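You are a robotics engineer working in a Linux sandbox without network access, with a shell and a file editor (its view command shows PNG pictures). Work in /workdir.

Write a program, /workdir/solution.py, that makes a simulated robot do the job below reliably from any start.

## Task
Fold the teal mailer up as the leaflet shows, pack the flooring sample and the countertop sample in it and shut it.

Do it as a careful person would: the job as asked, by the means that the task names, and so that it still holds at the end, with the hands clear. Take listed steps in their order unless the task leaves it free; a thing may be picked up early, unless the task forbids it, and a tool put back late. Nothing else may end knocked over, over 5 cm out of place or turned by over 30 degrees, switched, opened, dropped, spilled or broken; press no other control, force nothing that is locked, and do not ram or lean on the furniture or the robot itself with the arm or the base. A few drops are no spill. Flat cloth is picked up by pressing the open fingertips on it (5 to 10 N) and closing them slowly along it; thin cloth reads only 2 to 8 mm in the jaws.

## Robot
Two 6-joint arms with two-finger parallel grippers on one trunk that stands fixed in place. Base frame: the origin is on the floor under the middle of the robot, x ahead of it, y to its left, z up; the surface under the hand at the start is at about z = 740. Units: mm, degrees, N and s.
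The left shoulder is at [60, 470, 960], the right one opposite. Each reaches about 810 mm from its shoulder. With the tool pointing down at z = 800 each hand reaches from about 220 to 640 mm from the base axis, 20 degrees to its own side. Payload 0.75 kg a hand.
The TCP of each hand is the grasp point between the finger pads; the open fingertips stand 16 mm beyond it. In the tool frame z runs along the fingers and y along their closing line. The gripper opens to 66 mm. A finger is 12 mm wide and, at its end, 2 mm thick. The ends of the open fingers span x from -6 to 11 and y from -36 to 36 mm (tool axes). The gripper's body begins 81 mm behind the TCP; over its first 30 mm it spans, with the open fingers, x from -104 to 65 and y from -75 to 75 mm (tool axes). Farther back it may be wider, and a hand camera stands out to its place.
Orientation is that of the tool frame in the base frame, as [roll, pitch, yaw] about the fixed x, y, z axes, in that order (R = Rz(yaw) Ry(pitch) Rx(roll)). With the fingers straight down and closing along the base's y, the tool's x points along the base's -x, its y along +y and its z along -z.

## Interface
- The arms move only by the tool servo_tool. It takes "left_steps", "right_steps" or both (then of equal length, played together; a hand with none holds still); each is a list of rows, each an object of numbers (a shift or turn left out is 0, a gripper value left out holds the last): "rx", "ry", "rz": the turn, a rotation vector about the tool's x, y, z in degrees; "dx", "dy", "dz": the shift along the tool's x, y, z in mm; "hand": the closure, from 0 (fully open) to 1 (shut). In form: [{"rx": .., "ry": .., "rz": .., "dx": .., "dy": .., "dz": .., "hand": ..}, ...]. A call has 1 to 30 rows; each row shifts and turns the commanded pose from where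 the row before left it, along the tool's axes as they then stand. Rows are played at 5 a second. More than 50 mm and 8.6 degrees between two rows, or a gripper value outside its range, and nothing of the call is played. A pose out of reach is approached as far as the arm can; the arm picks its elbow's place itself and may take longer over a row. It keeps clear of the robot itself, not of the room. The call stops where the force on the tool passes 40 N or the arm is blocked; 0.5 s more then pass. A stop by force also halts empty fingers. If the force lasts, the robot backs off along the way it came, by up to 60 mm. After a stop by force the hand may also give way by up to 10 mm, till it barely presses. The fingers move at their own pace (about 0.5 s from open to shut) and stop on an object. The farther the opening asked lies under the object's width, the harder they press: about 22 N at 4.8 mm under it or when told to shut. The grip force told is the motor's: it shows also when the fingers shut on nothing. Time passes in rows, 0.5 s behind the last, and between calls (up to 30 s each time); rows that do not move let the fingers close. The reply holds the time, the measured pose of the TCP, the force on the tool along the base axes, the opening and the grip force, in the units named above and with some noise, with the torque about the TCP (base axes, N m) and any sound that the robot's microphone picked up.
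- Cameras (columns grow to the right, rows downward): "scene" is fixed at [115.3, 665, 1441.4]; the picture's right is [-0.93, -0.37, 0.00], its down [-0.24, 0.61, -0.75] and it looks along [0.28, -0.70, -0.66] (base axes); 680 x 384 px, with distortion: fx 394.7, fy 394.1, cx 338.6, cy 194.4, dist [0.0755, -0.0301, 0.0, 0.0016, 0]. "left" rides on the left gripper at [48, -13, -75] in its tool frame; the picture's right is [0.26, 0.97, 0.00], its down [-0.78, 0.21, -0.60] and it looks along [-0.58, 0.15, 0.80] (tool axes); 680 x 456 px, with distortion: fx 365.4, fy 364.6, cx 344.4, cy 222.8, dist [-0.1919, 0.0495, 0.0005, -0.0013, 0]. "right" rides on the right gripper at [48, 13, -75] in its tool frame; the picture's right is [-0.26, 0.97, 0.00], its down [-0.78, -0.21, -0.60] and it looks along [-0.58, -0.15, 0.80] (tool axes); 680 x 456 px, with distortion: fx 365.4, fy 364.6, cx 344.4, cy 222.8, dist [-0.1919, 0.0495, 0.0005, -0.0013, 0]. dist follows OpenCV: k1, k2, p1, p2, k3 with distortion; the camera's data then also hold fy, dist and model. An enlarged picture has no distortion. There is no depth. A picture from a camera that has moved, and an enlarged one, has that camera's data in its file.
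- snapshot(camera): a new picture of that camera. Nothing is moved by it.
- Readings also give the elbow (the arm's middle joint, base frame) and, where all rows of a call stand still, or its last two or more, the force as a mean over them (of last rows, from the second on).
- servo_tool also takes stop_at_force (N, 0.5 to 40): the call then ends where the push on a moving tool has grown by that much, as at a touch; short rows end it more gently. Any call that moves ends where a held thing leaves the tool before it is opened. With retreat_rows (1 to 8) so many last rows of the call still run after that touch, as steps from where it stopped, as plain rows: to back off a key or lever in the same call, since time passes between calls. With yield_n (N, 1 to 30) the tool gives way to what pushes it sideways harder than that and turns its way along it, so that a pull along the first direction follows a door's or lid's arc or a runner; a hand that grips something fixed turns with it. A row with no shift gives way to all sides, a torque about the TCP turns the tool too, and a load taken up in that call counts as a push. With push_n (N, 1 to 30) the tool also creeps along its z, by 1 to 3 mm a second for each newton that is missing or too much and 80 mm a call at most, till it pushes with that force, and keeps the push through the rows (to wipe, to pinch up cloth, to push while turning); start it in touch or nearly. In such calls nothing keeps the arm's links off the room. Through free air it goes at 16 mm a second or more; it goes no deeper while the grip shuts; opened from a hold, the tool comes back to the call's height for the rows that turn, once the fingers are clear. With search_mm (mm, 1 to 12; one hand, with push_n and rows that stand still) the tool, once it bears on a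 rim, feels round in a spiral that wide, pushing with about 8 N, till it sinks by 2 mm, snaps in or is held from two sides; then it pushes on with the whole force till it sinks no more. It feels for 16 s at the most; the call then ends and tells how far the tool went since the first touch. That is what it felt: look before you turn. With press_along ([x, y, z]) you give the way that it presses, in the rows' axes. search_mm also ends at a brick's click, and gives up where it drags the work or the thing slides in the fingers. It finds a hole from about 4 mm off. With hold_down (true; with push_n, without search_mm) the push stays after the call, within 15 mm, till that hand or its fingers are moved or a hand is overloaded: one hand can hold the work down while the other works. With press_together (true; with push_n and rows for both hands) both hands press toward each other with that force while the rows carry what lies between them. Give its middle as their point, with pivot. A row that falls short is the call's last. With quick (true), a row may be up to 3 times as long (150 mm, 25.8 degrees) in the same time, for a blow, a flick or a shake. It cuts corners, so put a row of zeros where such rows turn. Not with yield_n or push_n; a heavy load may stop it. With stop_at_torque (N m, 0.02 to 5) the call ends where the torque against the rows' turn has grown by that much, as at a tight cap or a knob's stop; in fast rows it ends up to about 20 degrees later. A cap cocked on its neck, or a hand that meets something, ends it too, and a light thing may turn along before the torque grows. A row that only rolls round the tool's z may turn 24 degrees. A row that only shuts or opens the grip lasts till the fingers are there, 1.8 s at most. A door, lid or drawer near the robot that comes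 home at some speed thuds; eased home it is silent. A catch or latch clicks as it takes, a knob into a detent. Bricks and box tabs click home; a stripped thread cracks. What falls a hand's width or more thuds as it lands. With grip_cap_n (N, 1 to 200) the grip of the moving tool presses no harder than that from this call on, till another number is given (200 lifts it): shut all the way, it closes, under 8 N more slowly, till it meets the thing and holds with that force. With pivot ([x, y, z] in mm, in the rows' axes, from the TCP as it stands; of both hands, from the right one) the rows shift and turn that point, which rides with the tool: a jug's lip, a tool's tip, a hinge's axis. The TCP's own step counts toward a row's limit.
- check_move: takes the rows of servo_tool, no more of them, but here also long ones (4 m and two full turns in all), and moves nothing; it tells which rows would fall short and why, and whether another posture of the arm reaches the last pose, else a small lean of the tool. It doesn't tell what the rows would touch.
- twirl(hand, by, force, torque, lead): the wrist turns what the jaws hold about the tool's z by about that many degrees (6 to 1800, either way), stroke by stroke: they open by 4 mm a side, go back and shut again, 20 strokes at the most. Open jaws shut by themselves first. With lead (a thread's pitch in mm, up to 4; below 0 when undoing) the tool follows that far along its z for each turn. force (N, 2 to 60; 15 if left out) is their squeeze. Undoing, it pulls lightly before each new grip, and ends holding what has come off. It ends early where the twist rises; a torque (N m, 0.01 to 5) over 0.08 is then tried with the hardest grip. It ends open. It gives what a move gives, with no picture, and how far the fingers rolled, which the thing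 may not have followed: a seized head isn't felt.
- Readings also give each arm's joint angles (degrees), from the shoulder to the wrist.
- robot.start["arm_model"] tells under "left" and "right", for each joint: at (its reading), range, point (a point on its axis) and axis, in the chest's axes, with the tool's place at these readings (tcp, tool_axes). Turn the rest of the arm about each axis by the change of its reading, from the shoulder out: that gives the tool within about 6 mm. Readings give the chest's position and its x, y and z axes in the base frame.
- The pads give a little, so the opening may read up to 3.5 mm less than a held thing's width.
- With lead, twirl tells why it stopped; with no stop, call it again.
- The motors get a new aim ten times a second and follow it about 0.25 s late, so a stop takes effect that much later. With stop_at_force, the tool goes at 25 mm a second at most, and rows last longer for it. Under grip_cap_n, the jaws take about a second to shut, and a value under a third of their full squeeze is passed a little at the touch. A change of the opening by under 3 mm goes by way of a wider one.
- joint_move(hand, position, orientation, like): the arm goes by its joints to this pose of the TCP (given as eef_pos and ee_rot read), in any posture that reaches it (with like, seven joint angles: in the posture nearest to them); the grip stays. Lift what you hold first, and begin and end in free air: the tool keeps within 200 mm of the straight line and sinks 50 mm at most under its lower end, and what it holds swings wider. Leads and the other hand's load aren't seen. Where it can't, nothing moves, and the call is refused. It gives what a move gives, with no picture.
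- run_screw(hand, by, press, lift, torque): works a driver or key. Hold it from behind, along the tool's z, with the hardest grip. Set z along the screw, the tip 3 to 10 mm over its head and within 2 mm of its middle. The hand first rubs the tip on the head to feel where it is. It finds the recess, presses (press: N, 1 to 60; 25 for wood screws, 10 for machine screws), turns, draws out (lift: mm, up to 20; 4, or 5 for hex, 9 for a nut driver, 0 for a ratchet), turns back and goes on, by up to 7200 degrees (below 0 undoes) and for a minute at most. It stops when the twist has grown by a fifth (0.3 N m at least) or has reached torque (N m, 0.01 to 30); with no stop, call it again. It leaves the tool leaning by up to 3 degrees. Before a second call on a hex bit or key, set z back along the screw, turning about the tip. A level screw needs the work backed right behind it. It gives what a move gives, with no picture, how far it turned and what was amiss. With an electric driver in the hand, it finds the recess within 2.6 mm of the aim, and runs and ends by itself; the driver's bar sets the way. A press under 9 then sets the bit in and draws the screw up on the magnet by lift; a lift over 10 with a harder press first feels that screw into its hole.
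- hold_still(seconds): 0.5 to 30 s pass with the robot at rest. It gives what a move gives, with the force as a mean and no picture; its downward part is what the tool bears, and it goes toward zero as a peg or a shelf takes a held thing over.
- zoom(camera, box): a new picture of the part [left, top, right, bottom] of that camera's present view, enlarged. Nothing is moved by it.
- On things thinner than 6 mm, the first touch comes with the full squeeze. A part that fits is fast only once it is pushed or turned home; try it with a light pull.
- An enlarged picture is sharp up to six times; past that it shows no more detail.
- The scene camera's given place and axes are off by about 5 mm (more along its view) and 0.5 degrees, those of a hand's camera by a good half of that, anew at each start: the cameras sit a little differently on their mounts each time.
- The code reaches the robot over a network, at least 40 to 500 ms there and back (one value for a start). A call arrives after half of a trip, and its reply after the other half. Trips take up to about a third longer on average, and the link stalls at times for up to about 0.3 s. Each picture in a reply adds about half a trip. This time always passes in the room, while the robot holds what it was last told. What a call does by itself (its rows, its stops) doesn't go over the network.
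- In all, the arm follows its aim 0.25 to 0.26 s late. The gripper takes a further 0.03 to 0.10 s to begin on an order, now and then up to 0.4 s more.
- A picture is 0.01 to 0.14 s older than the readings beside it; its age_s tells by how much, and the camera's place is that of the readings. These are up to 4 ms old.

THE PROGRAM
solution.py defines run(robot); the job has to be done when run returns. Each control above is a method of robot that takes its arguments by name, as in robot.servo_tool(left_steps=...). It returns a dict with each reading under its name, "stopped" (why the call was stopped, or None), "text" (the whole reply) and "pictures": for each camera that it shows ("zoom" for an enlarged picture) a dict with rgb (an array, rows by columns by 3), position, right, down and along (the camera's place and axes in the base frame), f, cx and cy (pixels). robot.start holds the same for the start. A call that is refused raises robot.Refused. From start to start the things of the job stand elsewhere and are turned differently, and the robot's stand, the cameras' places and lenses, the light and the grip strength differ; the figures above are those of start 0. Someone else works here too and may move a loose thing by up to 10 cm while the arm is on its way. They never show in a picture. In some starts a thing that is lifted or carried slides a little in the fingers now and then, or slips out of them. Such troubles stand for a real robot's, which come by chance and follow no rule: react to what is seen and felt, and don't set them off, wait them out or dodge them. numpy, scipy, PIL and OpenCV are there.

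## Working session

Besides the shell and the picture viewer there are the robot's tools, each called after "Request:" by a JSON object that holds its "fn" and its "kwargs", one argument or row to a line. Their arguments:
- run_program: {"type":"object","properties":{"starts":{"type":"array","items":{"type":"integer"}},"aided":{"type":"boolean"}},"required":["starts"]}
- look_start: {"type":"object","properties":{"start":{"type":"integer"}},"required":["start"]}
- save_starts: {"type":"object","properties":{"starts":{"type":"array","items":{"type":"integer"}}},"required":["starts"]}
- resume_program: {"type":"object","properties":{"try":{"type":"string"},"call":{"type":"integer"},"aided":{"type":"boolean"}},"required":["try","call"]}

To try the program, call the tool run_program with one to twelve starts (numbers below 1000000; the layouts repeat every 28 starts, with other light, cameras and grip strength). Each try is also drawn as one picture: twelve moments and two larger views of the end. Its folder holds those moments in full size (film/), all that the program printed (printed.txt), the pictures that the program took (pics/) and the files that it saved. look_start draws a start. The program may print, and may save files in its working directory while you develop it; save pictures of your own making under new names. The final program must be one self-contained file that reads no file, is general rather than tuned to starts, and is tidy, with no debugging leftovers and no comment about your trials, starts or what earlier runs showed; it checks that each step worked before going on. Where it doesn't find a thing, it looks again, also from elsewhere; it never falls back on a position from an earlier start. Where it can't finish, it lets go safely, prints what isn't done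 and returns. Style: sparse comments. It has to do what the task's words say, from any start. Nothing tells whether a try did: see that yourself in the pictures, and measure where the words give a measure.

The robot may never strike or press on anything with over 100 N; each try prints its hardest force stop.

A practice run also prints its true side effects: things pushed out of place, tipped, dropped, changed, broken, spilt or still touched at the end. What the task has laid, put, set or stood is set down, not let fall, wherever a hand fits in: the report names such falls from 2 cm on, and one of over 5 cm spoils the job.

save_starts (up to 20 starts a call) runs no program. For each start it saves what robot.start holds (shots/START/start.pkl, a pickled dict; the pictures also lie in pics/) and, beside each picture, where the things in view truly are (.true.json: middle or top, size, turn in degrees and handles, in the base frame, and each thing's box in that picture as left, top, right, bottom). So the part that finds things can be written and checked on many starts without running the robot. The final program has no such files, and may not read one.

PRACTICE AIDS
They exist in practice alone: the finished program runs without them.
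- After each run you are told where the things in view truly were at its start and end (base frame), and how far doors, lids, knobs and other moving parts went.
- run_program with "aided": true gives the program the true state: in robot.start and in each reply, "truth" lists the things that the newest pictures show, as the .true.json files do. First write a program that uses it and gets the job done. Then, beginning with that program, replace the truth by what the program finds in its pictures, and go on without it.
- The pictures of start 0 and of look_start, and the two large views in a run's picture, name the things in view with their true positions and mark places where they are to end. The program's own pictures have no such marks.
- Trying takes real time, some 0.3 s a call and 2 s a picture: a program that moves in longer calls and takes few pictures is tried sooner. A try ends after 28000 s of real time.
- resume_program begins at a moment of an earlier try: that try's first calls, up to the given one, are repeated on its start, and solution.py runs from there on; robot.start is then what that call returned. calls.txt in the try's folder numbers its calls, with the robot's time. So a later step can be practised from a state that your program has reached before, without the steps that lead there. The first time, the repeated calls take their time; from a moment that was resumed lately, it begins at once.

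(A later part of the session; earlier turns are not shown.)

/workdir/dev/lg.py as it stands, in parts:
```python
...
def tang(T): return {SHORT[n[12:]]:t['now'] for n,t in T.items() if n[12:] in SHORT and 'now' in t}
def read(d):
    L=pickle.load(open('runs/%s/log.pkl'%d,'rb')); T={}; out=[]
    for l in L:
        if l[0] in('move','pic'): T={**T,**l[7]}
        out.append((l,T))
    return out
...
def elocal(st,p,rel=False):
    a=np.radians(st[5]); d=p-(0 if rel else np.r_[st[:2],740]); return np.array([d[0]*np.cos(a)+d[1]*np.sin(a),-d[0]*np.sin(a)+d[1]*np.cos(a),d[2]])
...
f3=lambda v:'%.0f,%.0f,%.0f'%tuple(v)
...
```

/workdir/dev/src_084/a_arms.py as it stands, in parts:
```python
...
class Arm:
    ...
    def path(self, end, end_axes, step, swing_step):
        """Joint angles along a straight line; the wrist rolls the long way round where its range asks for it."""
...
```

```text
truly, at the start (base frame, mm): teal mailer middle [266.0, 39.0, 741.0], turned -65.0 degrees; flooring sample middle [365.0, -328.0, 748.0], turned -120.0 degrees; teal mailer inside top [270.0, 41.0, 743.0], turned -65.0 degrees; countertop sample middle [334.0, 384.0, 748.0], turned -114.0 degrees; teal mailer left lid wing middle [382.0, 209.0, 741.0], turned to 0.0 degrees (shut 90.0, open 0.0); teal mailer tuck flap middle [503.0, 148.0, 741.0], turned to -0.0 degrees (shut 90.0, open 0.0); teal mailer lid middle [427.0, 113.0, 741.0], turned to -0.0 degrees (shut 90.0, open 0.0); teal mailer left back ear middle [298.0, 180.0, 741.0], turned to 0.0 degrees (shut 90.0, open 0.0); teal mailer right outer wall middle [319.0, -75.0, 741.0], turned to -0.0 degrees (shut 90.0, open 0.0); teal mailer right front ear middle [234.0, -102.0, 741.0], turned to -0.0 degrees (shut 90.0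, open 0.0); teal mailer right wall top middle [334.0, -108.0, 741.0], turned to 0.0 degrees (shut 90.0, open 0.0); teal mailer right inner wall middle [348.0, -140.0, 741.0], turned to 0.0 degrees (shut 90.0, open 0.0); teal mailer right back ear middle [394.0, -29.0, 741.0], turned to 0.0 degrees (shut 90.0, open 0.0); teal mailer front wall middle [186.0, 2.0, 741.0], turned to 0.0 degrees (shut 90.0, open 0.0); teal mailer back wall middle [347.0, 76.0, 741.0], turned to -0.0 degrees (shut 90.0, open 0.0); model roof middle [425.0, 575.0, 763.0], turned -88.0 degrees
truly, at the end (base frame, mm): teal mailer middle [345.0, 9.0, 741.0], turned -98.0 degrees; teal mailer left wall top middle [357.0, 99.0, 806.0], turned to 91.7 degrees (shut 90.0, open 0.0); teal mailer right wall top middle [333.0, -80.0, 806.0], turned to 90.8 degrees (shut 90.0, open 0.0); model steps middle [295.0, 535.0, 748.0], turned -90.0 degrees; teal mailer left outer wall middle [357.0, 102.0, 774.0], turned to 89.6 degrees (shut 90.0, open 0.0); teal mailer left inner wall middle [357.0, 95.0, 774.0], turned to 87.7 degrees (shut 90.0, open 0.0); teal mailer left lid wing middle [359.0, 89.0, 780.0], turned to 92.8 degrees (shut 90.0, open 0.0); model bed middle [210.0, 515.0, 753.0], turned -90.0 degrees; teal mailer right outer wall middle [332.0, -84.0, 774.0], turned to 89.6 degrees (shut 90.0, open 0.0); teal mailer right lid wing middle [337.0, -73.0, 780.0], turned to 89.1 degrees (shut 90.0, open 0.0); teal mailer right inner wall middle [333.0, -76.0, 774.0], turned to 88.5 degrees (shut 90.0, open 0.0); model roof middle [425.0, 575.0, 763.0], turned -88.0 degrees; model sofa middle [205.0, 590.0, 752.0], turned -90.0 degrees; model porch middle [285.0, 625.0, 758.0], turned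 -90.0 degrees; teal mailer lid middle [347.0, 9.0, 804.0], turned to 92.9 degrees (shut 90.0, open 0.0); teal mailer front wall middle [290.0, 17.0, 774.0], turned to 91.2 degrees (shut 90.0, open 0.0)
truly, parts that move: teal mailer left lid wing turns from 90 (shut) to 0 (open) degrees: 0 at the start, 0 to 166.8 on the way, 92.8 at the end; teal mailer tuck flap turns from 90 (shut) to 0 (open) degrees: -0 at the start, -3.2 to 110.7 on the way, 86.5 at the end; teal mailer lid turns from 90 (shut) to 0 (open) degrees: -0 at the start, -61 to 97.9 on the way, 92.9 at the end; teal mailer left back ear turns from 90 (shut) to 0 (open) degrees: 0 at the start, 0 to 172 on the way, 89.5 at the end; teal mailer right outer wall turns from 90 (shut) to 0 (open) degrees: -0 at the start, -0.2 to 90.7 on the way, 89.6 at the end; teal mailer right front ear turns from 90 (shut) to 0 (open) degrees: -0 at the start, -39.4 to 172 on the way, 89.5 at the end; teal mailer right wall top turns from 90 (shut) to 0 (open) degrees: 0 at the start, -0.2 to 98.3 on the way, 90.8 at the end; teal mailer right inner wall turns from 90 (shut) to 0 (open) degrees: 0 at the start, 0 to 106.2 on the way, 88.5 at the end
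real 2311 t 1308

start 66: the program ran to its end; ended at 1435 s after 815 calls; force stops 1, the hardest at 40 N; side effects: none; picture: runs/084_start66/film.png
truly, at the start (base frame, mm): teal mailer middle [366.0, -87.0, 741.0], turned -110.0 degrees; flooring sample middle [309.0, -405.0, 748.0], turned 111.0 degrees; teal mailer inside top [370.0, -89.0, 743.0], turned -110.0 degrees; countertop sample middle [348.0, 295.0, 748.0], turned 149.0 degrees; teal mailer right back ear middle [410.0, -225.0, 741.0], turned to 0.0 degrees (shut 90.0, open 0.0); teal mailer right inner wall middle [300.0, -273.0, 741.0], turned to 0.0 degrees (shut 90.0, open 0.0); teal mailer right wall top middle [312.0, -240.0, 741.0], turned to 0.0 degrees (shut 90.0, open 0.0); teal mailer right outer wall middle [324.0, -206.0, 741.0], turned to -0.0 degrees (shut 90.0, open 0.0); teal mailer right lid wing middle [497.0, -246.0, 741.0], turned to 0.0 degrees (shut 90.0, open 0.0); teal mailer left front ear middle [322.0, 50.0, 741.0], turned to -0.0 degrees (shut 90.0, open 0.0); teal mailer back wall middle [450.0, -117.0, 741.0], turned to -0.0 degrees (shut 90.0, open 0.0); teal mailer right front ear middle [245.0, -167.0, 741.0], turned to -0.0 degrees (shut 90.0, open 0.0); teal mailer lid middle [532.0, -146.0, 741.0], turned to -0.0 degrees (shut 90.0, open 0.0); teal mailer front wall middle [283.0, -58.0, 741.0], turned to 0.0 degrees (shut 90.0, open 0.0); teal mailer left outer wall middle [408.0, 31.0, 741.0], turned to -0.0 degrees (shut 90.0, open 0.0); teal mailer left wall top middle [420.0, 65.0, 741.0], turned to 0.0 degrees (shut 90.0, open 0.0)
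truly, at the end (base frame, mm): teal mailer middle [332.0, -4.0, 741.0], turned -93.0 degrees; flooring sample middle [337.0, -6.0, 751.0], turned 87.0 degrees; teal mailer inside top [336.0, -4.0, 743.0], turned -93.0 degrees; countertop sample middle [339.0, 1.0, 767.0], turned -94.0 degrees; teal mailer right lid wing middle [378.0, -112.0, 862.0], turned to 11.7 degrees (shut 90.0, open 0.0); teal mailer left lid wing middle [395.0, 99.0, 862.0], turned to 0.2 degrees (shut 90.0, open 0.0); teal mailer right wall top middle [326.0, -94.0, 806.0], turned to 91.8 degrees (shut 90.0, open 0.0); teal mailer left wall top middle [337.0, 86.0, 806.0], turned to 91.9 degrees (shut 90.0, open 0.0); teal mailer right outer wall middle [326.0, -97.0, 774.0], turned to 89.6 degrees (shut 90.0, open 0.0); teal mailer right inner wall middle [327.0, -90.0, 774.0], turned to 87.5 degrees (shut 90.0, open 0.0); teal mailer right back ear middle [357.0, -95.0, 772.0], turned to 89.5 degrees (shut 90.0, open 0.0); teal mailer right front ear middle [296.0, -92.0, 772.0], turned to 89.5 degrees (shut 90.0, open 0.0); teal mailer left outer wall middle [337.0, 90.0, 774.0], turned to 89.6 degrees (shut 90.0, open 0.0); teal mailer left front ear middle [306.0, 88.0, 772.0], turned to 89.5 degrees (shut 90.0, open 0.0); teal mailer left inner wall middle [337.0, 83.0, 774.0], turned to 87.5 degrees (shut 90.0, open 0.0); teal mailer left back ear middle [368.0, 84.0, 772.0], turned to 89.5 degrees (shut 90.0, open 0.0)
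truly, parts that move: teal mailer right back ear turns from 90 (shut) to 0 (open) degrees: 0 at the start, 0 to 172 on the way, 89.5 at the end; teal mailer right inner wall turns from 90 (shut) to 0 (open) degrees: 0 at the start, -0.2 to 108.7 on the way, 87.5 at the end; teal mailer right wall top turns from 90 (shut) to 0 (open) degrees: 0 at the start, -0.2 to 98.3 on the way, 91.8 at the end; teal mailer right outer wall turns from 90 (shut) to 0 (open) degrees: -0 at the start, -0.2 to 90.7 on the way, 89.6 at the end; teal mailer right lid wing turns from 90 (shut) to 0 (open) degrees: 0 at the start, 0 to 22.4 on the way, 11.7 at the end; teal mailer left front ear turns from 90 (shut) to 0 (open) degrees: -0 at the start, -44 to 172 on the way, 89.5 at the end; teal mailer back wall turns from 90 (shut) to 0 (open) degrees: -0 at the start, -0.3 to 92.3 on the way, 91.2 at the end; teal mailer right front ear turns from 90 (shut) to 0 (open) degrees: -0 at the start, -44 to 172 on the way, 89.5 at the end
FAILED right wing could not fold the right wing
real 2470 t 1435

start 69: the program ran to its end; ended at 1541 s after 885 calls; force stops 0; side effects: none; picture: runs/084_start69/film.png
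truly, at the start (base frame, mm): teal mailer middle [360.0, -5.0, 741.0], turned -123.0 degrees; flooring sample middle [360.0, -343.0, 748.0], turned 90.0 degrees; teal mailer inside top [363.0, -7.0, 743.0], turned -123.0 degrees; countertop sample middle [363.0, 391.0, 748.0], turned 24.0 degrees; teal mailer left front ear middle [350.0, 139.0, 741.0], turned to -0.0 degrees (shut 90.0, open 0.0); teal mailer left wall top middle [449.0, 130.0, 741.0], turned to 0.0 degrees (shut 90.0, open 0.0); teal mailer left outer wall middle [429.0, 100.0, 741.0], turned to -0.0 degrees (shut 90.0, open 0.0); teal mailer left inner wall middle [468.0, 160.0, 741.0], turned to 0.0 degrees (shut 90.0, open 0.0); teal mailer front wall middle [286.0, 44.0, 741.0], turned to 0.0 degrees (shut 90.0, open 0.0); teal mailer left back ear middle [496.0, 43.0, 741.0], turned to 0.0 degrees (shut 90.0, open 0.0); teal mailer right wall top middle [271.0, -140.0, 741.0], turned to 0.0 degrees (shut 90.0, open 0.0); teal mailer right back ear middle [370.0, -149.0, 741.0], turned to 0.0 degrees (shut 90.0, open 0.0); teal mailer right outer wall middle [290.0, -110.0, 741.0], turned to -0.0 degrees (shut 90.0, open 0.0); teal mailer right inner wall middle [251.0, -169.0, 741.0], turned to 0.0 degrees (shut 90.0, open 0.0); teal mailer back wall middle [434.0, -54.0, 741.0], turned to -0.0 degrees (shut 90.0, open 0.0); teal mailer right lid wing middle [449.0, -190.0, 741.0], turned to 0.0 degrees (shut 90.0, open 0.0)
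truly, at the end (base frame, mm): teal mailer middle [322.0, 1.0, 741.0], turned -82.0 degrees; teal mailer inside top [326.0, 2.0, 743.0], turned -82.0 degrees; countertop sample middle [328.0, 6.0, 767.0], turned 98.0 degrees; teal mailer left lid wing middle [355.0, 112.0, 862.0], turned to 18.6 degrees (shut 90.0, open 0.0); teal mailer right lid wing middle [367.0, -80.0, 862.0], turned to 79.2 degrees (shut 90.0, open 0.0); teal mailer left wall top middle [309.0, 90.0, 806.0], turned to 90.7 degrees (shut 90.0, open 0.0); teal mailer right wall top middle [335.0, -88.0, 806.0], turned to 91.0 degrees (shut 90.0, open 0.0); teal mailer left outer wall middle [309.0, 94.0, 774.0], turned to 89.6 degrees (shut 90.0, open 0.0); teal mailer left inner wall middle [310.0, 86.0, 774.0], turned to 88.7 degrees (shut 90.0, open 0.0); teal mailer right outer wall middle [335.0, -92.0, 774.0], turned to 89.6 degrees (shut 90.0, open 0.0); teal mailer right front ear middle [305.0, -93.0, 772.0], turned to 89.5 degrees (shut 90.0, open 0.0); teal mailer right inner wall middle [334.0, -84.0, 774.0], turned to 88.4 degrees (shut 90.0, open 0.0); teal mailer right back ear middle [365.0, -84.0, 772.0], turned to 89.5 degrees (shut 90.0, open 0.0); teal mailer tuck flap middle [357.0, 6.0, 936.0], turned to 48.7 degrees (shut 90.0, open 0.0); teal mailer lid middle [378.0, 9.0, 861.0], turned to -2.2 degrees (shut 90.0, open 0.0); model bed middle [260.0, 465.0, 753.0], turned -90.0 degrees
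truly, parts that move: teal mailer left front ear turns from 90 (shut) to 0 (open) degrees: -0 at the start, -45.1 to 172 on the way, 89.5 at the end; teal mailer left wall top turns from 90 (shut) to 0 (open) degrees: 0 at the start, -0.4 to 94.3 on the way, 90.7 at the end; teal mailer left outer wall turns from 90 (shut) to 0 (open) degrees: -0 at the start, -0.1 to 91 on the way, 89.6 at the end; teal mailer left inner wall turns from 90 (shut) to 0 (open) degrees: 0 at the start, 0 to 109.4 on the way, 88.7 at the end; teal mailer front wall turns from 90 (shut) to 0 (open) degrees: 0 at the start, 0 to 151.2 on the way, 91.2 at the end; teal mailer left back ear turns from 90 (shut) to 0 (open) degrees: 0 at the start, 0 to 172 on the way, 89.5 at the end; teal mailer right wall top turns from 90 (shut) to 0 (open) degrees: 0 at the start, -0.3 to 98.2 on the way, 91 at the end; teal mailer right back ear turns from 90 (shut) to 0 (open) degrees: 0 at the start, 0 to 172 on the way, 89.5 at the end
FAILED left wing could not fold the left wing
real 2666 t 1541

start 73: the program ran to its end; ended at 1524 s after 862 calls; force stops 0; side effects: none; picture: runs/084_start73/film.png
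truly, at the start (base frame, mm): teal mailer middle [357.0, -156.0, 741.0], turned -59.0 degrees; flooring sample middle [280.0, -412.0, 748.0], turned 41.0 degrees; teal mailer inside top [360.0, -154.0, 743.0], turned -59.0 degrees; countertop sample middle [367.0, 248.0, 748.0], turned -45.0 degrees; teal mailer left wall top middle [273.0, -18.0, 741.0], turned to 0.0 degrees (shut 90.0, open 0.0); teal mailer left inner wall middle [254.0, 12.0, 741.0], turned to 0.0 degrees (shut 90.0, open 0.0); teal mailer left outer wall middle [291.0, -49.0, 741.0], turned to -0.0 degrees (shut 90.0, open 0.0); teal mailer left back ear middle [372.0, -13.0, 741.0], turned to 0.0 degrees (shut 90.0, open 0.0); teal mailer right front ear middle [341.0, -300.0, 741.0], turned to -0.0 degrees (shut 90.0, open 0.0); teal mailer left front ear middle [222.0, -104.0, 741.0], turned to -0.0 degrees (shut 90.0, open 0.0); teal mailer right wall top middle [441.0, -295.0, 741.0], turned to 0.0 degrees (shut 90.0, open 0.0); teal mailer right inner wall middle [459.0, -325.0, 741.0], turned to 0.0 degrees (shut 90.0, open 0.0); teal mailer right outer wall middle [422.0, -264.0, 741.0], turned to -0.0 degrees (shut 90.0, open 0.0); teal mailer left lid wing middle [453.0, 26.0, 741.0], turned to 0.0 degrees (shut 90.0, open 0.0); teal mailer back wall middle [433.0, -110.0, 741.0], turned to -0.0 degrees (shut 90.0, open 0.0); teal mailer front wall middle [281.0, -202.0, 741.0], turned to 0.0 degrees (shut 90.0, open 0.0)
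truly, at the end (base frame, mm): teal mailer middle [343.0, -11.0, 741.0], turned -99.0 degrees; model steps middle [345.0, 385.0, 748.0], turned -90.0 degrees; model bed middle [260.0, 365.0, 753.0], turned -90.0 degrees; model porch middle [335.0, 475.0, 758.0], turned -90.0 degrees; model sofa middle [255.0, 440.0, 752.0], turned -90.0 degrees; model roof middle [475.0, 425.0, 763.0], turned -88.0 degrees; teal mailer right wall top middle [329.0, -100.0, 806.0], turned to 93.6 degrees (shut 90.0, open 0.0); teal mailer left wall top middle [356.0, 79.0, 806.0], turned to 91.4 degrees (shut 90.0, open 0.0); model tree middle [420.0, 550.0, 769.0], turned -90.0 degrees; teal mailer right outer wall middle [328.0, -103.0, 774.0], turned to 89.6 degrees (shut 90.0, open 0.0); model kitchen counter middle [255.0, 530.0, 756.0], turned -90.0 degrees; model bathtub middle [335.0, 550.0, 749.0], turned -90.0 degrees; teal mailer right lid wing middle [333.0, -92.0, 781.0], turned to 89.1 degrees (shut 90.0, open 0.0); teal mailer right inner wall middle [329.0, -96.0, 774.0], turned to 85.8 degrees (shut 90.0, open 0.0); teal mailer left outer wall middle [357.0, 82.0, 774.0], turned to 89.6 degrees (shut 90.0, open 0.0); teal mailer left inner wall middle [356.0, 75.0, 774.0], turned to 88.0 degrees (shut 90.0, open 0.0)
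truly, parts that move: teal mailer left wall top turns from 90 (shut) to 0 (open) degrees: 0 at the start, -0.3 to 94.6 on the way, 91.4 at the end; teal mailer left inner wall turns from 90 (shut) to 0 (open) degrees: 0 at the start, 0 to 109.3 on the way, 88 at the end; teal mailer left outer wall turns from 90 (shut) to 0 (open) degrees: -0 at the start, -0.2 to 91 on the way, 89.6 at the end; teal mailer left back ear turns from 90 (shut) to 0 (open) degrees: 0 at the start, 0 to 172 on the way, 89.5 at the end; teal mailer right front ear turns from 90 (shut) to 0 (open) degrees: -0 at the start, -47 to 172 on the way, 89.5 at the end; teal mailer left front ear turns from 90 (shut) to 0 (open) degrees: -0 at the start, -47 to 172 on the way, 89.5 at the end; teal mailer right wall top turns from 90 (shut) to 0 (open) degrees: 0 at the start, -0.3 to 98.2 on the way, 93.6 at the end; teal mailer right inner wall turns from 90 (shut) to 0 (open) degrees: 0 at the start, 0 to 109.5 on the way, 85.8 at the end
forced drop flooring sample 72
leaning [ 341.  -69.  790.    0.  -69. -109.] ([343.0, -69.0, 790.0], 60, -89.0)
leaning [314. -98. 780.   0. -56. -74.] ([314.0, -97.0, 789.0], 56, -74.0)
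real 2538 t 1524

start 76: the program ran to its end; ended at 1638 s after 802 calls; force stops 0; side effects: none; picture: runs/084_start76/film.png
truly, at the start (base frame, mm): teal mailer middle [323.0, -119.0, 741.0], turned -88.0 degrees; flooring sample middle [510.0, -439.0, 748.0], turned -96.0 degrees; teal mailer inside top [327.0, -119.0, 743.0], turned -88.0 degrees; countertop sample middle [374.0, 225.0, 748.0], turned -163.0 degrees; teal mailer left wall top middle [317.0, 42.0, 741.0], turned to 0.0 degrees (shut 90.0, open 0.0); teal mailer left outer wall middle [318.0, 7.0, 741.0], turned to -0.0 degrees (shut 90.0, open 0.0); teal mailer left inner wall middle [316.0, 78.0, 741.0], turned to 0.0 degrees (shut 90.0, open 0.0); teal mailer left back ear middle [406.0, -1.0, 741.0], turned to 0.0 degrees (shut 90.0, open 0.0); teal mailer left front ear middle [231.0, -7.0, 741.0], turned to -0.0 degrees (shut 90.0, open 0.0); teal mailer left lid wing middle [495.0, -7.0, 741.0], turned to 0.0 degrees (shut 90.0, open 0.0); teal mailer right inner wall middle [329.0, -316.0, 741.0], turned to 0.0 degrees (shut 90.0, open 0.0); teal mailer back wall middle [412.0, -116.0, 741.0], turned to -0.0 degrees (shut 90.0, open 0.0); teal mailer right wall top middle [328.0, -281.0, 741.0], turned to 0.0 degrees (shut 90.0, open 0.0); teal mailer right outer wall middle [327.0, -245.0, 741.0], turned to -0.0 degrees (shut 90.0, open 0.0); teal mailer front wall middle [234.0, -122.0, 741.0], turned to 0.0 degrees (shut 90.0, open 0.0); teal mailer right back ear middle [414.0, -231.0, 741.0], turned to 0.0 degrees (shut 90.0, open 0.0)
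truly, at the end (base frame, mm): teal mailer middle [331.0, 0.0, 741.0], turned -92.0 degrees; flooring sample middle [337.0, -3.0, 751.0], turned -92.0 degrees; teal mailer inside top [335.0, 0.0, 743.0], turned -92.0 degrees; countertop sample middle [337.0, 5.0, 767.0], turned -91.0 degrees; teal mailer right lid wing middle [379.0, -108.0, 862.0], turned to 12.1 degrees (shut 90.0, open 0.0); teal mailer left lid wing middle [393.0, 103.0, 862.0], turned to 0.2 degrees (shut 90.0, open 0.0); teal mailer right wall top middle [327.0, -90.0, 806.0], turned to 91.8 degrees (shut 90.0, open 0.0); teal mailer left wall top middle [334.0, 90.0, 806.0], turned to 91.8 degrees (shut 90.0, open 0.0); teal mailer right outer wall middle [327.0, -94.0, 774.0], turned to 89.6 degrees (shut 90.0, open 0.0); model steps middle [295.0, 385.0, 748.0], turned -90.0 degrees; teal mailer left outer wall middle [334.0, 93.0, 774.0], turned to 89.6 degrees (shut 90.0, open 0.0); teal mailer right inner wall middle [327.0, -87.0, 774.0], turned to 87.5 degrees (shut 90.0, open 0.0); teal mailer left front ear middle [304.0, 91.0, 772.0], turned to 89.5 degrees (shut 90.0, open 0.0); teal mailer right back ear middle [358.0, -92.0, 772.0], turned to 89.5 degrees (shut 90.0, open 0.0); teal mailer right front ear middle [296.0, -89.0, 772.0], turned to 89.5 degrees (shut 90.0, open 0.0); teal mailer left inner wall middle [334.0, 86.0, 774.0], turned to 87.6 degrees (shut 90.0, open 0.0)
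truly, parts that move: teal mailer left wall top turns from 90 (shut) to 0 (open) degrees: 0 at the start, -0.2 to 94.8 on the way, 91.8 at the end; teal mailer left outer wall turns from 90 (shut) to 0 (open) degrees: -0 at the start, -0.1 to 90.8 on the way, 89.6 at the end; teal mailer left inner wall turns from 90 (shut) to 0 (open) degrees: 0 at the start, -0.1 to 99 on the way, 87.6 at the end; teal mailer left back ear turns from 90 (shut) to 0 (open) degrees: 0 at the start, 0 to 172 on the way, 89.5 at the end; teal mailer left front ear turns from 90 (shut) to 0 (open) degrees: -0 at the start, -46.5 to 172 on the way, 89.5 at the end; teal mailer left lid wing turns from 90 (shut) to 0 (open) degrees: 0 at the start, 0 to 0.4 on the way, 0.2 at the end; teal mailer right inner wall turns from 90 (shut) to 0 (open) degrees: 0 at the start, 0 to 98.1 on the way, 87.5 at the end; teal mailer back wall turns from 90 (shut) to 0 (open) degrees: -0 at the start, -0.3 to 92.4 on the way, 91.2 at the end
forced drop countertop sample 118
leaning [322. 106. 777.   0. -65. -91.] ([321.0, 117.0, 782.0], 65, -89.0)
FAILED right wing could not fold the right wing
real 2697 t 1636

start 78: the program ran to its end; ended at 1370 s after 805 calls; force stops 0; side effects: none; picture: runs/084_start78/film.png
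truly, at the start (base frame, mm): teal mailer middle [387.0, -100.0, 741.0], turned -127.0 degrees; flooring sample middle [377.0, -360.0, 748.0], turned -101.0 degrees; teal mailer inside top [390.0, -102.0, 743.0], turned -127.0 degrees; countertop sample middle [365.0, 251.0, 748.0], turned 93.0 degrees; teal mailer right back ear middle [389.0, -244.0, 741.0], turned to 0.0 degrees (shut 90.0, open 0.0); teal mailer left front ear middle [386.0, 45.0, 741.0], turned to -0.0 degrees (shut 90.0, open 0.0); teal mailer right lid wing middle [465.0, -291.0, 741.0], turned to 0.0 degrees (shut 90.0, open 0.0); teal mailer right outer wall middle [312.0, -201.0, 741.0], turned to -0.0 degrees (shut 90.0, open 0.0); teal mailer right wall top middle [290.0, -229.0, 741.0], turned to 0.0 degrees (shut 90.0, open 0.0); teal mailer front wall middle [316.0, -47.0, 741.0], turned to 0.0 degrees (shut 90.0, open 0.0); teal mailer right inner wall middle [269.0, -258.0, 741.0], turned to 0.0 degrees (shut 90.0, open 0.0); teal mailer left outer wall middle [463.0, 1.0, 741.0], turned to -0.0 degrees (shut 90.0, open 0.0); teal mailer back wall middle [459.0, -153.0, 741.0], turned to -0.0 degrees (shut 90.0, open 0.0); teal mailer left wall top middle [484.0, 30.0, 741.0], turned to 0.0 degrees (shut 90.0, open 0.0); teal mailer lid middle [529.0, -206.0, 741.0], turned to -0.0 degrees (shut 90.0, open 0.0); teal mailer left inner wall middle [505.0, 58.0, 741.0], turned to 0.0 degrees (shut 90.0, open 0.0)
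truly, at the end (base frame, mm): teal mailer middle [332.0, -2.0, 741.0], turned -92.0 degrees; flooring sample middle [341.0, -4.0, 751.0], turned 90.0 degrees; teal mailer inside top [336.0, -3.0, 743.0], turned -92.0 degrees; countertop sample middle [339.0, 1.0, 767.0], turned -90.0 degrees; teal mailer right lid wing middle [382.0, -110.0, 862.0], turned to 10.5 degrees (shut 90.0, open 0.0); teal mailer left lid wing middle [394.0, 101.0, 862.0], turned to 0.1 degrees (shut 90.0, open 0.0); teal mailer right wall top middle [329.0, -93.0, 806.0], turned to 91.7 degrees (shut 90.0, open 0.0); teal mailer left wall top middle [336.0, 88.0, 806.0], turned to 91.7 degrees (shut 90.0, open 0.0); teal mailer right outer wall middle [329.0, -96.0, 774.0], turned to 89.6 degrees (shut 90.0, open 0.0); teal mailer left outer wall middle [336.0, 91.0, 774.0], turned to 89.6 degrees (shut 90.0, open 0.0); teal mailer right inner wall middle [329.0, -89.0, 774.0], turned to 87.7 degrees (shut 90.0, open 0.0); teal mailer right back ear middle [360.0, -94.0, 772.0], turned to 89.5 degrees (shut 90.0, open 0.0); teal mailer left front ear middle [305.0, 89.0, 772.0], turned to 89.5 degrees (shut 90.0, open 0.0); teal mailer right front ear middle [298.0, -91.0, 772.0], turned to 89.5 degrees (shut 90.0, open 0.0); teal mailer left inner wall middle [336.0, 84.0, 774.0], turned to 87.7 degrees (shut 90.0, open 0.0); teal mailer left back ear middle [367.0, 86.0, 772.0], turned to 89.5 degrees (shut 90.0, open 0.0)
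truly, parts that move: teal mailer right back ear turns from 90 (shut) to 0 (open) degrees: 0 at the start, 0 to 172 on the way, 89.5 at the end; teal mailer left front ear turns from 90 (shut) to 0 (open) degrees: -0 at the start, -45.4 to 172 on the way, 89.5 at the end; teal mailer right lid wing turns from 90 (shut) to 0 (open) degrees: 0 at the start, 0 to 21.7 on the way, 10.5 at the end; teal mailer right outer wall turns from 90 (shut) to 0 (open) degrees: -0 at the start, -0.2 to 90.7 on the way, 89.6 at the end; teal mailer right wall top turns from 90 (shut) to 0 (open) degrees: 0 at the start, -0.2 to 98.1 on the way, 91.7 at the end; teal mailer front wall turns from 90 (shut) to 0 (open) degrees: 0 at the start, 0 to 151.3 on the way, 91.2 at the end; teal mailer right inner wall turns from 90 (shut) to 0 (open) degrees: 0 at the start, -0.1 to 109.3 on the way, 87.7 at the end; teal mailer left outer wall turns from 90 (shut) to 0 (open) degrees: -0 at the start, -0.2 to 90.9 on the way, 89.6 at the end
FAILED right wing could not fold the right wing
real 2318 t 1369

start 81: the program ran to its end; ended at 1562 s after 819 calls; force stops 0; side effects: none; picture: runs/084_start81/film.png
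truly, at the start (base frame, mm): teal mailer middle [277.0, 22.0, 741.0], turned -91.0 degrees; flooring sample middle [361.0, -307.0, 748.0], turned 111.0 degrees; teal mailer inside top [281.0, 22.0, 743.0], turned -91.0 degrees; countertop sample middle [229.0, 374.0, 748.0], turned 131.0 degrees; teal mailer right back ear middle [363.0, -94.0, 741.0], turned to 0.0 degrees (shut 90.0, open 0.0); teal mailer right outer wall middle [275.0, -104.0, 741.0], turned to -0.0 degrees (shut 90.0, open 0.0); teal mailer right wall top middle [274.0, -140.0, 741.0], turned to 0.0 degrees (shut 90.0, open 0.0); teal mailer right inner wall middle [274.0, -175.0, 741.0], turned to 0.0 degrees (shut 90.0, open 0.0); teal mailer right lid wing middle [452.0, -87.0, 741.0], turned to 0.0 degrees (shut 90.0, open 0.0); teal mailer back wall middle [366.0, 21.0, 741.0], turned to -0.0 degrees (shut 90.0, open 0.0); teal mailer right front ear middle [187.0, -91.0, 741.0], turned to -0.0 degrees (shut 90.0, open 0.0); teal mailer lid middle [454.0, 19.0, 741.0], turned to -0.0 degrees (shut 90.0, open 0.0); teal mailer left inner wall middle [281.0, 219.0, 741.0], turned to 0.0 degrees (shut 90.0, open 0.0); teal mailer left wall top middle [280.0, 184.0, 741.0], turned to 0.0 degrees (shut 90.0, open 0.0); teal mailer left back ear middle [367.0, 136.0, 741.0], turned to 0.0 degrees (shut 90.0, open 0.0); teal mailer left outer wall middle [279.0, 148.0, 741.0], turned to -0.0 degrees (shut 90.0, open 0.0)
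truly, at the end (base frame, mm): teal mailer middle [324.0, -14.0, 741.0], turned -95.0 degrees; flooring sample middle [326.0, -20.0, 751.0], turned 85.0 degrees; teal mailer inside top [328.0, -14.0, 743.0], turned -95.0 degrees; countertop sample middle [328.0, -17.0, 767.0], turned -95.0 degrees; teal mailer right lid wing middle [366.0, -123.0, 862.0], turned to 17.2 degrees (shut 90.0, open 0.0); teal mailer left lid wing middle [390.0, 87.0, 862.0], turned to 0.1 degrees (shut 90.0, open 0.0); teal mailer right wall top middle [317.0, -104.0, 806.0], turned to 91.8 degrees (shut 90.0, open 0.0); teal mailer left wall top middle [331.0, 76.0, 806.0], turned to 91.4 degrees (shut 90.0, open 0.0); teal mailer right outer wall middle [316.0, -107.0, 774.0], turned to 89.6 degrees (shut 90.0, open 0.0); teal mailer right back ear middle [347.0, -106.0, 772.0], turned to 89.5 degrees (shut 90.0, open 0.0); teal mailer right inner wall middle [317.0, -100.0, 774.0], turned to 87.6 degrees (shut 90.0, open 0.0); teal mailer right front ear middle [286.0, -101.0, 772.0], turned to 89.5 degrees (shut 90.0, open 0.0); teal mailer left outer wall middle [331.0, 79.0, 774.0], turned to 89.6 degrees (shut 90.0, open 0.0); teal mailer left front ear middle [300.0, 78.0, 772.0], turned to 89.5 degrees (shut 90.0, open 0.0); teal mailer left inner wall middle [331.0, 72.0, 774.0], turned to 88.0 degrees (shut 90.0, open 0.0); teal mailer left back ear middle [362.0, 73.0, 772.0], turned to 89.5 degrees (shut 90.0, open 0.0)
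truly, parts that move: teal mailer right back ear turns from 90 (shut) to 0 (open) degrees: 0 at the start, 0 to 172 on the way, 89.5 at the end; teal mailer right outer wall turns from 90 (shut) to 0 (open) degrees: -0 at the start, -0.2 to 90.8 on the way, 89.6 at the end; teal mailer right wall top turns from 90 (shut) to 0 (open) degrees: 0 at the start, -0.4 to 98.1 on the way, 91.8 at the end; teal mailer right inner wall turns from 90 (shut) to 0 (open) degrees: 0 at the start, -0.1 to 109.1 on the way, 87.6 at the end; teal mailer right lid wing turns from 90 (shut) to 0 (open) degrees: 0 at the start, 0 to 22.7 on the way, 17.2 at the end; teal mailer back wall turns from 90 (shut) to 0 (open) degrees: -0 at the start, -0.3 to 91.7 on the way, 91.2 at the end; teal mailer right front ear turns from 90 (shut) to 0 (open) degrees: -0 at the start, -46.8 to 172 on the way, 89.5 at the end; teal mailer lid turns from 90 (shut) to 0 (open) degrees: -0 at the start, -61.8 to 22.5 on the way, -3.8 at the end
forced drop countertop sample 118
leaning [349. 109. 775.   0. -62. -93.] ([348.0, 111.0, 782.0], 62, -90.0)
FAILED right wing could not fold the right wing
real 2687 t 1560
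```

```bash
cd /workdir; sed -i 's/08\[123\]_/084_/' dev/g1.py; cat > dev/g1.py <<'E'
import sys,glob; sys.path.insert(0,'dev')
from lg import *
for d in sorted(glob.glob('runs/'+sys.argv[1])):
    d=d[5:]; R=read(d); rows=[]
    mv=[(l,T) for l,T in R if l[0]=='move']
    for i,(l,T) in enumerate(mv):
        if 'sweep_wing' in [n for n,_ in l[8]] and 'sweep_wing' not in [n for n,_ in mv[i-1][0][8]]:
            h=l[4][0]; A0=tang(mv[i-1][1]); k=('wing',h); s='%s %d %s lid%.0f w0=%.0f'%(d[-2:],l[1],'LR'[h>0],A0['back']+A0['lid']-90,A0[k])
            for l2,T2 in mv[i:i+3]:
                a=l2[5][h]; A=tang(T2); s+=' | %s g%.0f w%.0f l%.0f t%.0f'%(f3(elocal(l2[6],a[0])),a[3],A[k],A['back']+A['lid']-90,A['tuck'])
            print(s)
E
python3 dev/g1.py '084_*'; python3 dev/lg.py '084_*' s | grep -v -e '->' -e click -e 'sample>grasp' -e 'wing' | head -70
```

```text
56 754 R lid-14 w0=0 | 111,133,107 g64 w0 l-14 t61 | 60,63,115 g37 w123 l-12 t61 | 52,70,114 g10 w166 l-10 t61
56 772 L lid-17 w0=0 | -112,133,111 g66 w2 l-17 t61 | -58,63,118 g37 w130 l-14 t61 | -51,71,117 g10 w168 l-11 t60
60 704 R lid-17 w0=0 | 111,131,113 g64 w0 l-17 t66 | 58,60,117 g37 w127 l-13 t66 | 50,67,116 g10 w167 l-12 t65
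60 722 L lid-16 w0=0 | -111,130,114 g66 w3 l-17 t65 | -57,60,121 g38 w128 l-12 t65 | -52,68,120 g10 w166 l-7 t65
62 804 R lid-17 w0=0 | 112,132,108 g64 w0 l-17 t66 | 61,67,116 g37 w18 l20 t65 | 51,71,115 g10 w19 l10 t65
62 826 R lid-2 w0=14 | 133,131,120 g65 w14 l-2 t54 | 113,129,108 g65 w14 l-2 t54 | 65,68,115 g37 w22 l12 t54
62 867 R lid-2 w0=14 | 133,129,119 g65 w14 l-2 t53 | 113,128,107 g65 w14 l-2 t53 | 67,67,116 g37 w22 l10 t53
62 890 R lid-0 w0=14 | 131,125,120 g66 w14 l-0 t120 | 112,125,108 g66 w14 l-0 t120 | 64,62,115 g37 w17 l18 t120
63 667 R lid-15 w0=0 | 115,131,109 g66 w1 l-15 t62 | 60,62,114 g38 w126 l-11 t62 | 53,70,114 g10 w167 l-8 t62
63 685 L lid-18 w0=0 | -112,130,112 g65 w2 l-18 t62 | -59,58,118 g37 w129 l-11 t62 | -51,67,117 g11 w167 l-10 t61
66 718 R lid-15 w0=0 | 110,132,110 g64 w0 l-15 t65 | 58,65,118 g37 w17 l18 t64 | 49,69,117 g9 w14 l11 t64
66 740 R lid-2 w0=10 | 150,128,134 g64 w10 l-2 t52 | 109,126,110 g64 w10 l-2 t52 | 65,68,117 g37 w22 l13 t52
66 763 R lid-2 w0=11 | 150,129,133 g65 w11 l-2 t52 | 109,127,109 g65 w11 l-2 t52 | 64,69,117 g36 w22 l13 t52
66 802 R lid-2 w0=11 | 130,127,121 g66 w11 l-2 t52 | 110,126,110 g66 w11 l-2 t52 | 65,69,116 g37 w22 l13 t52
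69 699 R lid-14 w0=0 | 111,132,109 g64 w0 l-14 t61 | 62,67,117 g37 w18 l16 t61 | 49,69,116 g10 w15 l13 t61
69 721 R lid-3 w0=10 | 131,126,121 g65 w10 l-3 t51 | 111,124,109 g65 w10 l-3 t51 | 63,65,118 g36 w20 l19 t51
69 744 R lid-3 w0=13 | 150,128,133 g66 w13 l-3 t50 | 111,125,110 g66 w13 l-3 t50 | 67,69,117 g36 w23 l13 t50
69 767 R lid-2 w0=17 | 151,125,132 g65 w17 l-2 t50 | 112,122,109 g65 w17 l-2 t50 | 57,50,114 g37 w126 l-4 t51
69 786 L lid-6 w0=0 | -114,131,108 g64 w0 l-6 t51 | -64,66,116 g37 w19 l17 t51 | -52,68,115 g9 w17 l12 t51
69 808 L lid-0 w0=11 | -133,126,119 g65 w11 l-0 t50 | -113,125,108 g65 w11 l-0 t50 | -72,69,116 g36 w23 l11 t50
69 849 L lid-3 w0=18 | -132,129,120 g65 w18 l-3 t57 | -113,129,107 g65 w18 l-3 t57 | -68,70,116 g36 w22 l12 t57
69 872 L lid-2 w0=19 | -153,128,130 g64 w19 l-2 t50 | -113,126,107 g64 w19 l-2 t50 | -67,68,114 g36 w22 l14 t50
73 723 R lid-14 w0=0 | 113,131,110 g64 w0 l-14 t61 | 59,61,115 g38 w129 l-11 t61 | 52,69,114 g10 w166 l-10 t60
73 741 L lid-18 w0=0 | -112,128,109 g63 w2 l-18 t60 | -63,66,118 g36 w20 l20 t60 | -50,65,115 g9 w19 l12 t60
73 763 L lid-2 w0=13 | -132,120,121 g65 w13 l-2 t51 | -111,119,109 g65 w13 l-2 t51 | -69,66,117 g37 w23 l13 t51
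73 804 L lid-1 w0=18 | -132,120,122 g64 w18 l-1 t49 | -112,119,109 g64 w18 l-1 t49 | -58,48,114 g37 w126 l-2 t49
76 703 R lid-17 w0=0 | 110,133,113 g66 w1 l-17 t66 | 61,66,120 g37 w18 l19 t62 | 48,69,119 g10 w17 l9 t62
76 725 R lid-2 w0=12 | 130,126,126 g65 w12 l-2 t54 | 110,124,112 g65 w12 l-2 t54 | 65,66,120 g37 w22 l14 t54
76 748 R lid-2 w0=12 | 151,129,138 g65 w12 l-2 t53 | 111,128,114 g65 w12 l-2 t53 | 66,67,120 g37 w22 l13 t53
76 789 R lid-3 w0=12 | 129,125,126 g65 w12 l-3 t53 | 110,124,114 g65 w12 l-3 t53 | 63,61,119 g37 w19 l20 t53
78 706 R lid-16 w0=0 | 110,137,109 g64 w0 l-16 t66 | 58,67,117 g37 w18 l22 t66 | 49,72,116 g10 w14 l9 t64
78 728 R lid-2 w0=10 | 130,131,123 g65 w10 l-2 t52 | 110,129,109 g65 w10 l-2 t52 | 63,69,117 g37 w22 l11 t52
78 751 R lid-2 w0=10 | 149,133,134 g65 w10 l-2 t52 | 108,130,111 g65 w10 l-2 t52 | 62,69,118 g37 w21 l14 t52
78 792 R lid-2 w0=10 | 130,131,121 g65 w10 l-2 t52 | 110,129,109 g65 w10 l-2 t52 | 64,69,118 g37 w22 l11 t52
81 720 R lid-14 w0=0 | 113,132,107 g66 w0 l-14 t62 | 63,68,116 g36 w20 l17 t62 | 51,69,115 g9 w17 l14 t62
81 742 R lid-2 w0=12 | 133,127,119 g64 w12 l-2 t51 | 113,126,108 g64 w12 l-2 t51 | 68,69,115 g37 w23 l13 t51
81 765 R lid-2 w0=16 | 153,126,132 g65 w16 l-2 t50 | 113,123,108 g65 w16 l-2 t50 | 67,67,116 g36 w22 l14 t50
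81 806 R lid-2 w0=17 | 132,128,121 g65 w17 l-3 t54 | 113,126,109 g65 w17 l-3 t54 | 67,68,115 g36 w22 l13 t54
== 084_start56
   60 floor _sample>peer 345,-342,141 true 344,-343,141 1 0.00
   68 count _sample>peer 400,322,107 true 401,323,-73 1 0.00
   70 count e_room>grasp 400,322,107 true 401,323,-73 1 0.00
   74 count e_room>grasp 399,323,107 true 401,323,-73 1 0.00
== 084_start57
   60 floor _sample>peer 422,-319,71 true 421,-326,71 1 0.00
   62 floor e_room>grasp 422,-320,71 true 421,-326,71 1 0.00
   66 floor e_room>grasp 421,-321,71 true 421,-326,71 1 0.00
   86 count _sample>peer 314,364,-0 true 317,360,180 1 0.00
   611 !! forced drop pack>pack_sample>lay>grip
   647 count _sample>peer 262,558,115 true 341,72,-146 0 0.00
   654 count _sample>peer 338,2,95 true 341,72,-146 0 0.00
   661 count _sample>peer 346,54,255 true 341,72,-146 0 0.00
   668 count _sample>peer 314,558,205 true 341,72,-146 0 0.00
   676 count _sample>peer 426,-498,260 true 341,72,-146 0 0.00
   683 count _sample>peer 334,-10,270 true 341,72,-146 0 0.00
   690 count _sample>peer 314,-30,180 true 341,72,-146 0 0.00
   697 count _sample>peer 538,-498,90 true 341,72,-146 0 0.00
   698 !! the countertop sample was not found pack>pack_sample>locate>find_sample>rest
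   731 count _sample>peer 262,558,115 true 341,72,-145 0 0.00
   738 count _sample>peer 334,2,95 true 341,72,-145 0 0.00
   745 count _sample>peer 310,558,245 true 341,72,-145 0 0.00
   752 count _sample>peer 338,2,100 true 341,72,-145 0 0.00
   760 count _sample>peer 538,-498,275 true 341,72,-145 0 0.00
   767 count _sample>peer 334,-10,270 true 341,72,-145 0 0.00
   774 count _sample>peer 330,-10,275 true 341,72,-145 0 0.00
   781 count _sample>peer 530,-498,90 true 341,72,-145 0 0.00
   782 !! the countertop sample was not found pack>pack_sample>locate>find_sample>rest
   815 count _sample>peer 262,558,115 true 341,72,-143 0 0.00
   822 count _sample>peer 330,6,90 true 341,72,-143 0 0.00
   829 count _sample>peer 314,558,205 true 341,72,-143 0 0.00
   836 count _sample>peer 338,2,100 true 341,72,-143 0 0.00
   844 count _sample>peer 478,-494,90 true 341,72,-143 0 0.00
   851 count _sample>peer 326,-6,280 true 341,72,-143 0 0.00
   858 count _sample>peer 330,-6,275 true 341,72,-143 0 0.00
   865 count _sample>peer 538,-494,90 true 341,72,-143 0 0.00
   866 !! the countertop sample was not found pack>pack_sample>locate>find_sample>rest
   899 count _sample>peer 262,558,115 true 341,72,-142 0 0.00
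   906 count _sample>peer 330,6,90 true 341,72,-142 0 0.00
   913 count _sample>peer 314,558,255 true 341,72,-142 0 0.00
   920 count _sample>peer 334,6,100 true 341,72,-142 0 0.00
   928 count _sample>peer 538,-498,275 true 341,72,-142 0 0.00
   935 count _sample>peer 326,-6,280 true 341,72,-142 0 0.00
   942 count _sample>peer 338,-6,260 true 341,72,-142 0 0.00
   949 count _sample>peer 530,-502,90 true 341,72,-142 0 0.00
   950 !! the countertop sample was not found pack>pack_sample>locate>find_sample>rest
   984 count _sample>peer 262,558,115 true 341,72,-140 0 0.00
   991 count _sample>peer 330,6,90 true 341,72,-140 0 0.00
   998 count _sample>peer 314,558,255 true 341,72,-140 0 0.00
   1005 count _sample>peer 334,10,100 true 341,72,-140 0 0.00
   1013 count _sample>peer 538,-498,275 true 341,72,-140 0 0.00
   1020 count _sample>peer 442,-498,90 true 341,72,-140 0 0.00
   1027 count _sample>peer 334,-6,265 true 341,72,-140 0 0.00
   1034 count _sample>peer 534,-498,90 true 341,72,-140 0 0.00
   1035 !! the countertop sample was not found pack>pack_sample>locate>find_sample>rest
   1065 count _sample>peer 262,518,15 true 341,72,-139 0 0.00
   1072 count _sample>peer 330,10,90 true 341,72,-139 0 0.00
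   1079 count _sample>peer 314,558,205 true 341,72,-139 0 0.00
   1086 count _sample>peer 334,10,100 true 341,72,-139 0 0.00
   1094 count _sample>peer 478,-498,90 true 341,72,-139 0 0.00
   1101 count _sample>peer 346,-498,90 true 341,72,-139 0 0.00
   1108 count _sample>peer 206,-498,90 true 341,72,-139 0 0.00
   1115 count _sample>peer 334,-2,265 true 341,72,-139 0 0.00
   1116 !! the countertop sample was not found pack>pack_sample>locate>find_sample>rest
   1120 !! could not pack the countertop sample pack>pack_sample>look
== 084_start58
   60 floor _sample>peer 418,-408,218 true 419,-410,38 1 0.00
   68 count _sample>peer 378,246,29 true 379,246,-151 1 0.00
   70 count e_room>grasp 379,246,29 true 379,246,-151 1 0.00
```

```bash
cd /workdir; python3 dev/lg.py '084_start58' s 560 | head -60; python3 dev/lg.py '084_*' s | grep -e '!!' -e '==' -e stopped | grep -v -e 'not found' -e 'wing sprang'
```

```text
== 084_start58
575 t1070 M308,22,742/-75/0 f=89 b=89 l=-36 t=-2 Rfe=90 Rbe=90 Ro=90 Rr=95 Ri=85 Lfe=101 Lbe=90 Li=10 -> [12 left side wall]
   629 fold_left_side>fold_side>roll_side click, click 
655 t1231 M340,4,741/-89/0 b=85 Rr=92 Ri=88 Lfe=90 Lo=90 Lr=92 Li=87 -> [13 packing the samples]
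   657 floor sample>grasp 418,-408,218 true 419,-410,38 0 0.00
   657 !! the flooring sample was moved pack>pack_sample>grasp
   670 floor _sample>peer 418,-408,38 true 419,-410,38 1 0.00
   672 floor sample>grasp 418,-408,38 true 419,-410,38 0 0.00
   672 !! the flooring sample was moved pack>pack_sample>grasp
   685 floor _sample>peer 418,-408,38 true 419,-410,38 1 0.00
   687 floor sample>grasp 418,-408,38 true 419,-410,38 0 0.00
   687 !! the flooring sample was moved pack>pack_sample>grasp
   700 floor _sample>peer 417,-408,218 true 419,-410,38 1 0.00
   702 floor sample>grasp 417,-408,218 true 419,-410,38 0 0.00
   702 !! the flooring sample was moved pack>pack_sample>grasp
   715 floor _sample>peer 418,-408,38 true 419,-410,38 1 0.00
   717 floor sample>grasp 418,-408,38 true 419,-410,38 1 0.00
   721 floor sample>grasp 418,-408,38 true 419,-410,38 0 0.00
   721 !! the flooring sample was moved pack>pack_sample>grasp
   734 floor _sample>peer 418,-408,218 true 419,-410,38 1 0.00
   736 floor sample>grasp 418,-409,218 true 419,-410,38 1 0.00
   740 floor sample>grasp 418,-409,218 true 419,-410,38 0 0.00
   740 !! the flooring sample was moved pack>pack_sample>grasp
   753 floor _sample>peer 417,-408,218 true 419,-410,38 1 0.00
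   755 floor sample>grasp 419,-409,218 true 419,-410,38 1 0.00
   759 floor sample>grasp 419,-409,218 true 419,-410,38 0 0.00
   759 !! the flooring sample was moved pack>pack_sample>grasp
   765 !! could not pack the flooring sample pack>pack_sample>look
== 084_start56
== 084_start57
   611 !! forced drop pack>pack_sample>lay>grip
   1120 !! could not pack the countertop sample pack>pack_sample>look
== 084_start58
   277 !! the flap slipped off the finger fold_front>pry
   657 !! the flooring sample was moved pack>pack_sample>grasp
   672 !! the flooring sample was moved pack>pack_sample>grasp
   687 !! the flooring sample was moved pack>pack_sample>grasp
   702 !! the flooring sample was moved pack>pack_sample>grasp
   721 !! the flooring sample was moved pack>pack_sample>grasp
   740 !! the flooring sample was moved pack>pack_sample>grasp
   759 !! the flooring sample was moved pack>pack_sample>grasp
   765 !! could not pack the flooring sample pack>pack_sample>look
== 084_start60
   282 fold_front>fold  stopped in row 16 (left hand): the force on the tool passed 
   284 !! an arm was stopped: stopped in row 16 (left hand): the force on the tool passed its limit  fold_front>fold>halt>sync
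== 084_start62
   291 !! the flap slipped off the finger fold_front>pry
   343 !! the flap slipped off the finger fold_front>pry
   719 !! forced drop pack>pack_sample>lay>grip
   903 !! could not fold the right wing fold_wing>look
== 084_start63
== 084_start66
   296 fold_front>fold  stopped in row 17 (left hand): the force on the tool passed 
   298 !! an arm was stopped: stopped in row 17 (left hand): the force on the tool passed its limit  fold_front>fold>halt>sync
   815 !! could not fold the right wing fold_wing>look
== 084_start69
   885 !! could not fold the left wing fold_wing>look
== 084_start73
   606 !! forced drop pack>pack_sample>lay>grip
   621 !! the flooring sample is not in the fingers pack>pack_sample>lay_flat>grip
== 084_start76
   643 !! forced drop pack>pack_sample>lay>grip
   802 !! could not fold the right wing fold_wing>look
== 084_start78
   636 !! the countertop sample was moved pack>pack_sample>grasp
   805 !! could not fold the right wing fold_wing>look
== 084_start81
   658 !! forced drop pack>pack_sample>lay>grip
   819 !! could not fold the right wing fold_wing>look
```

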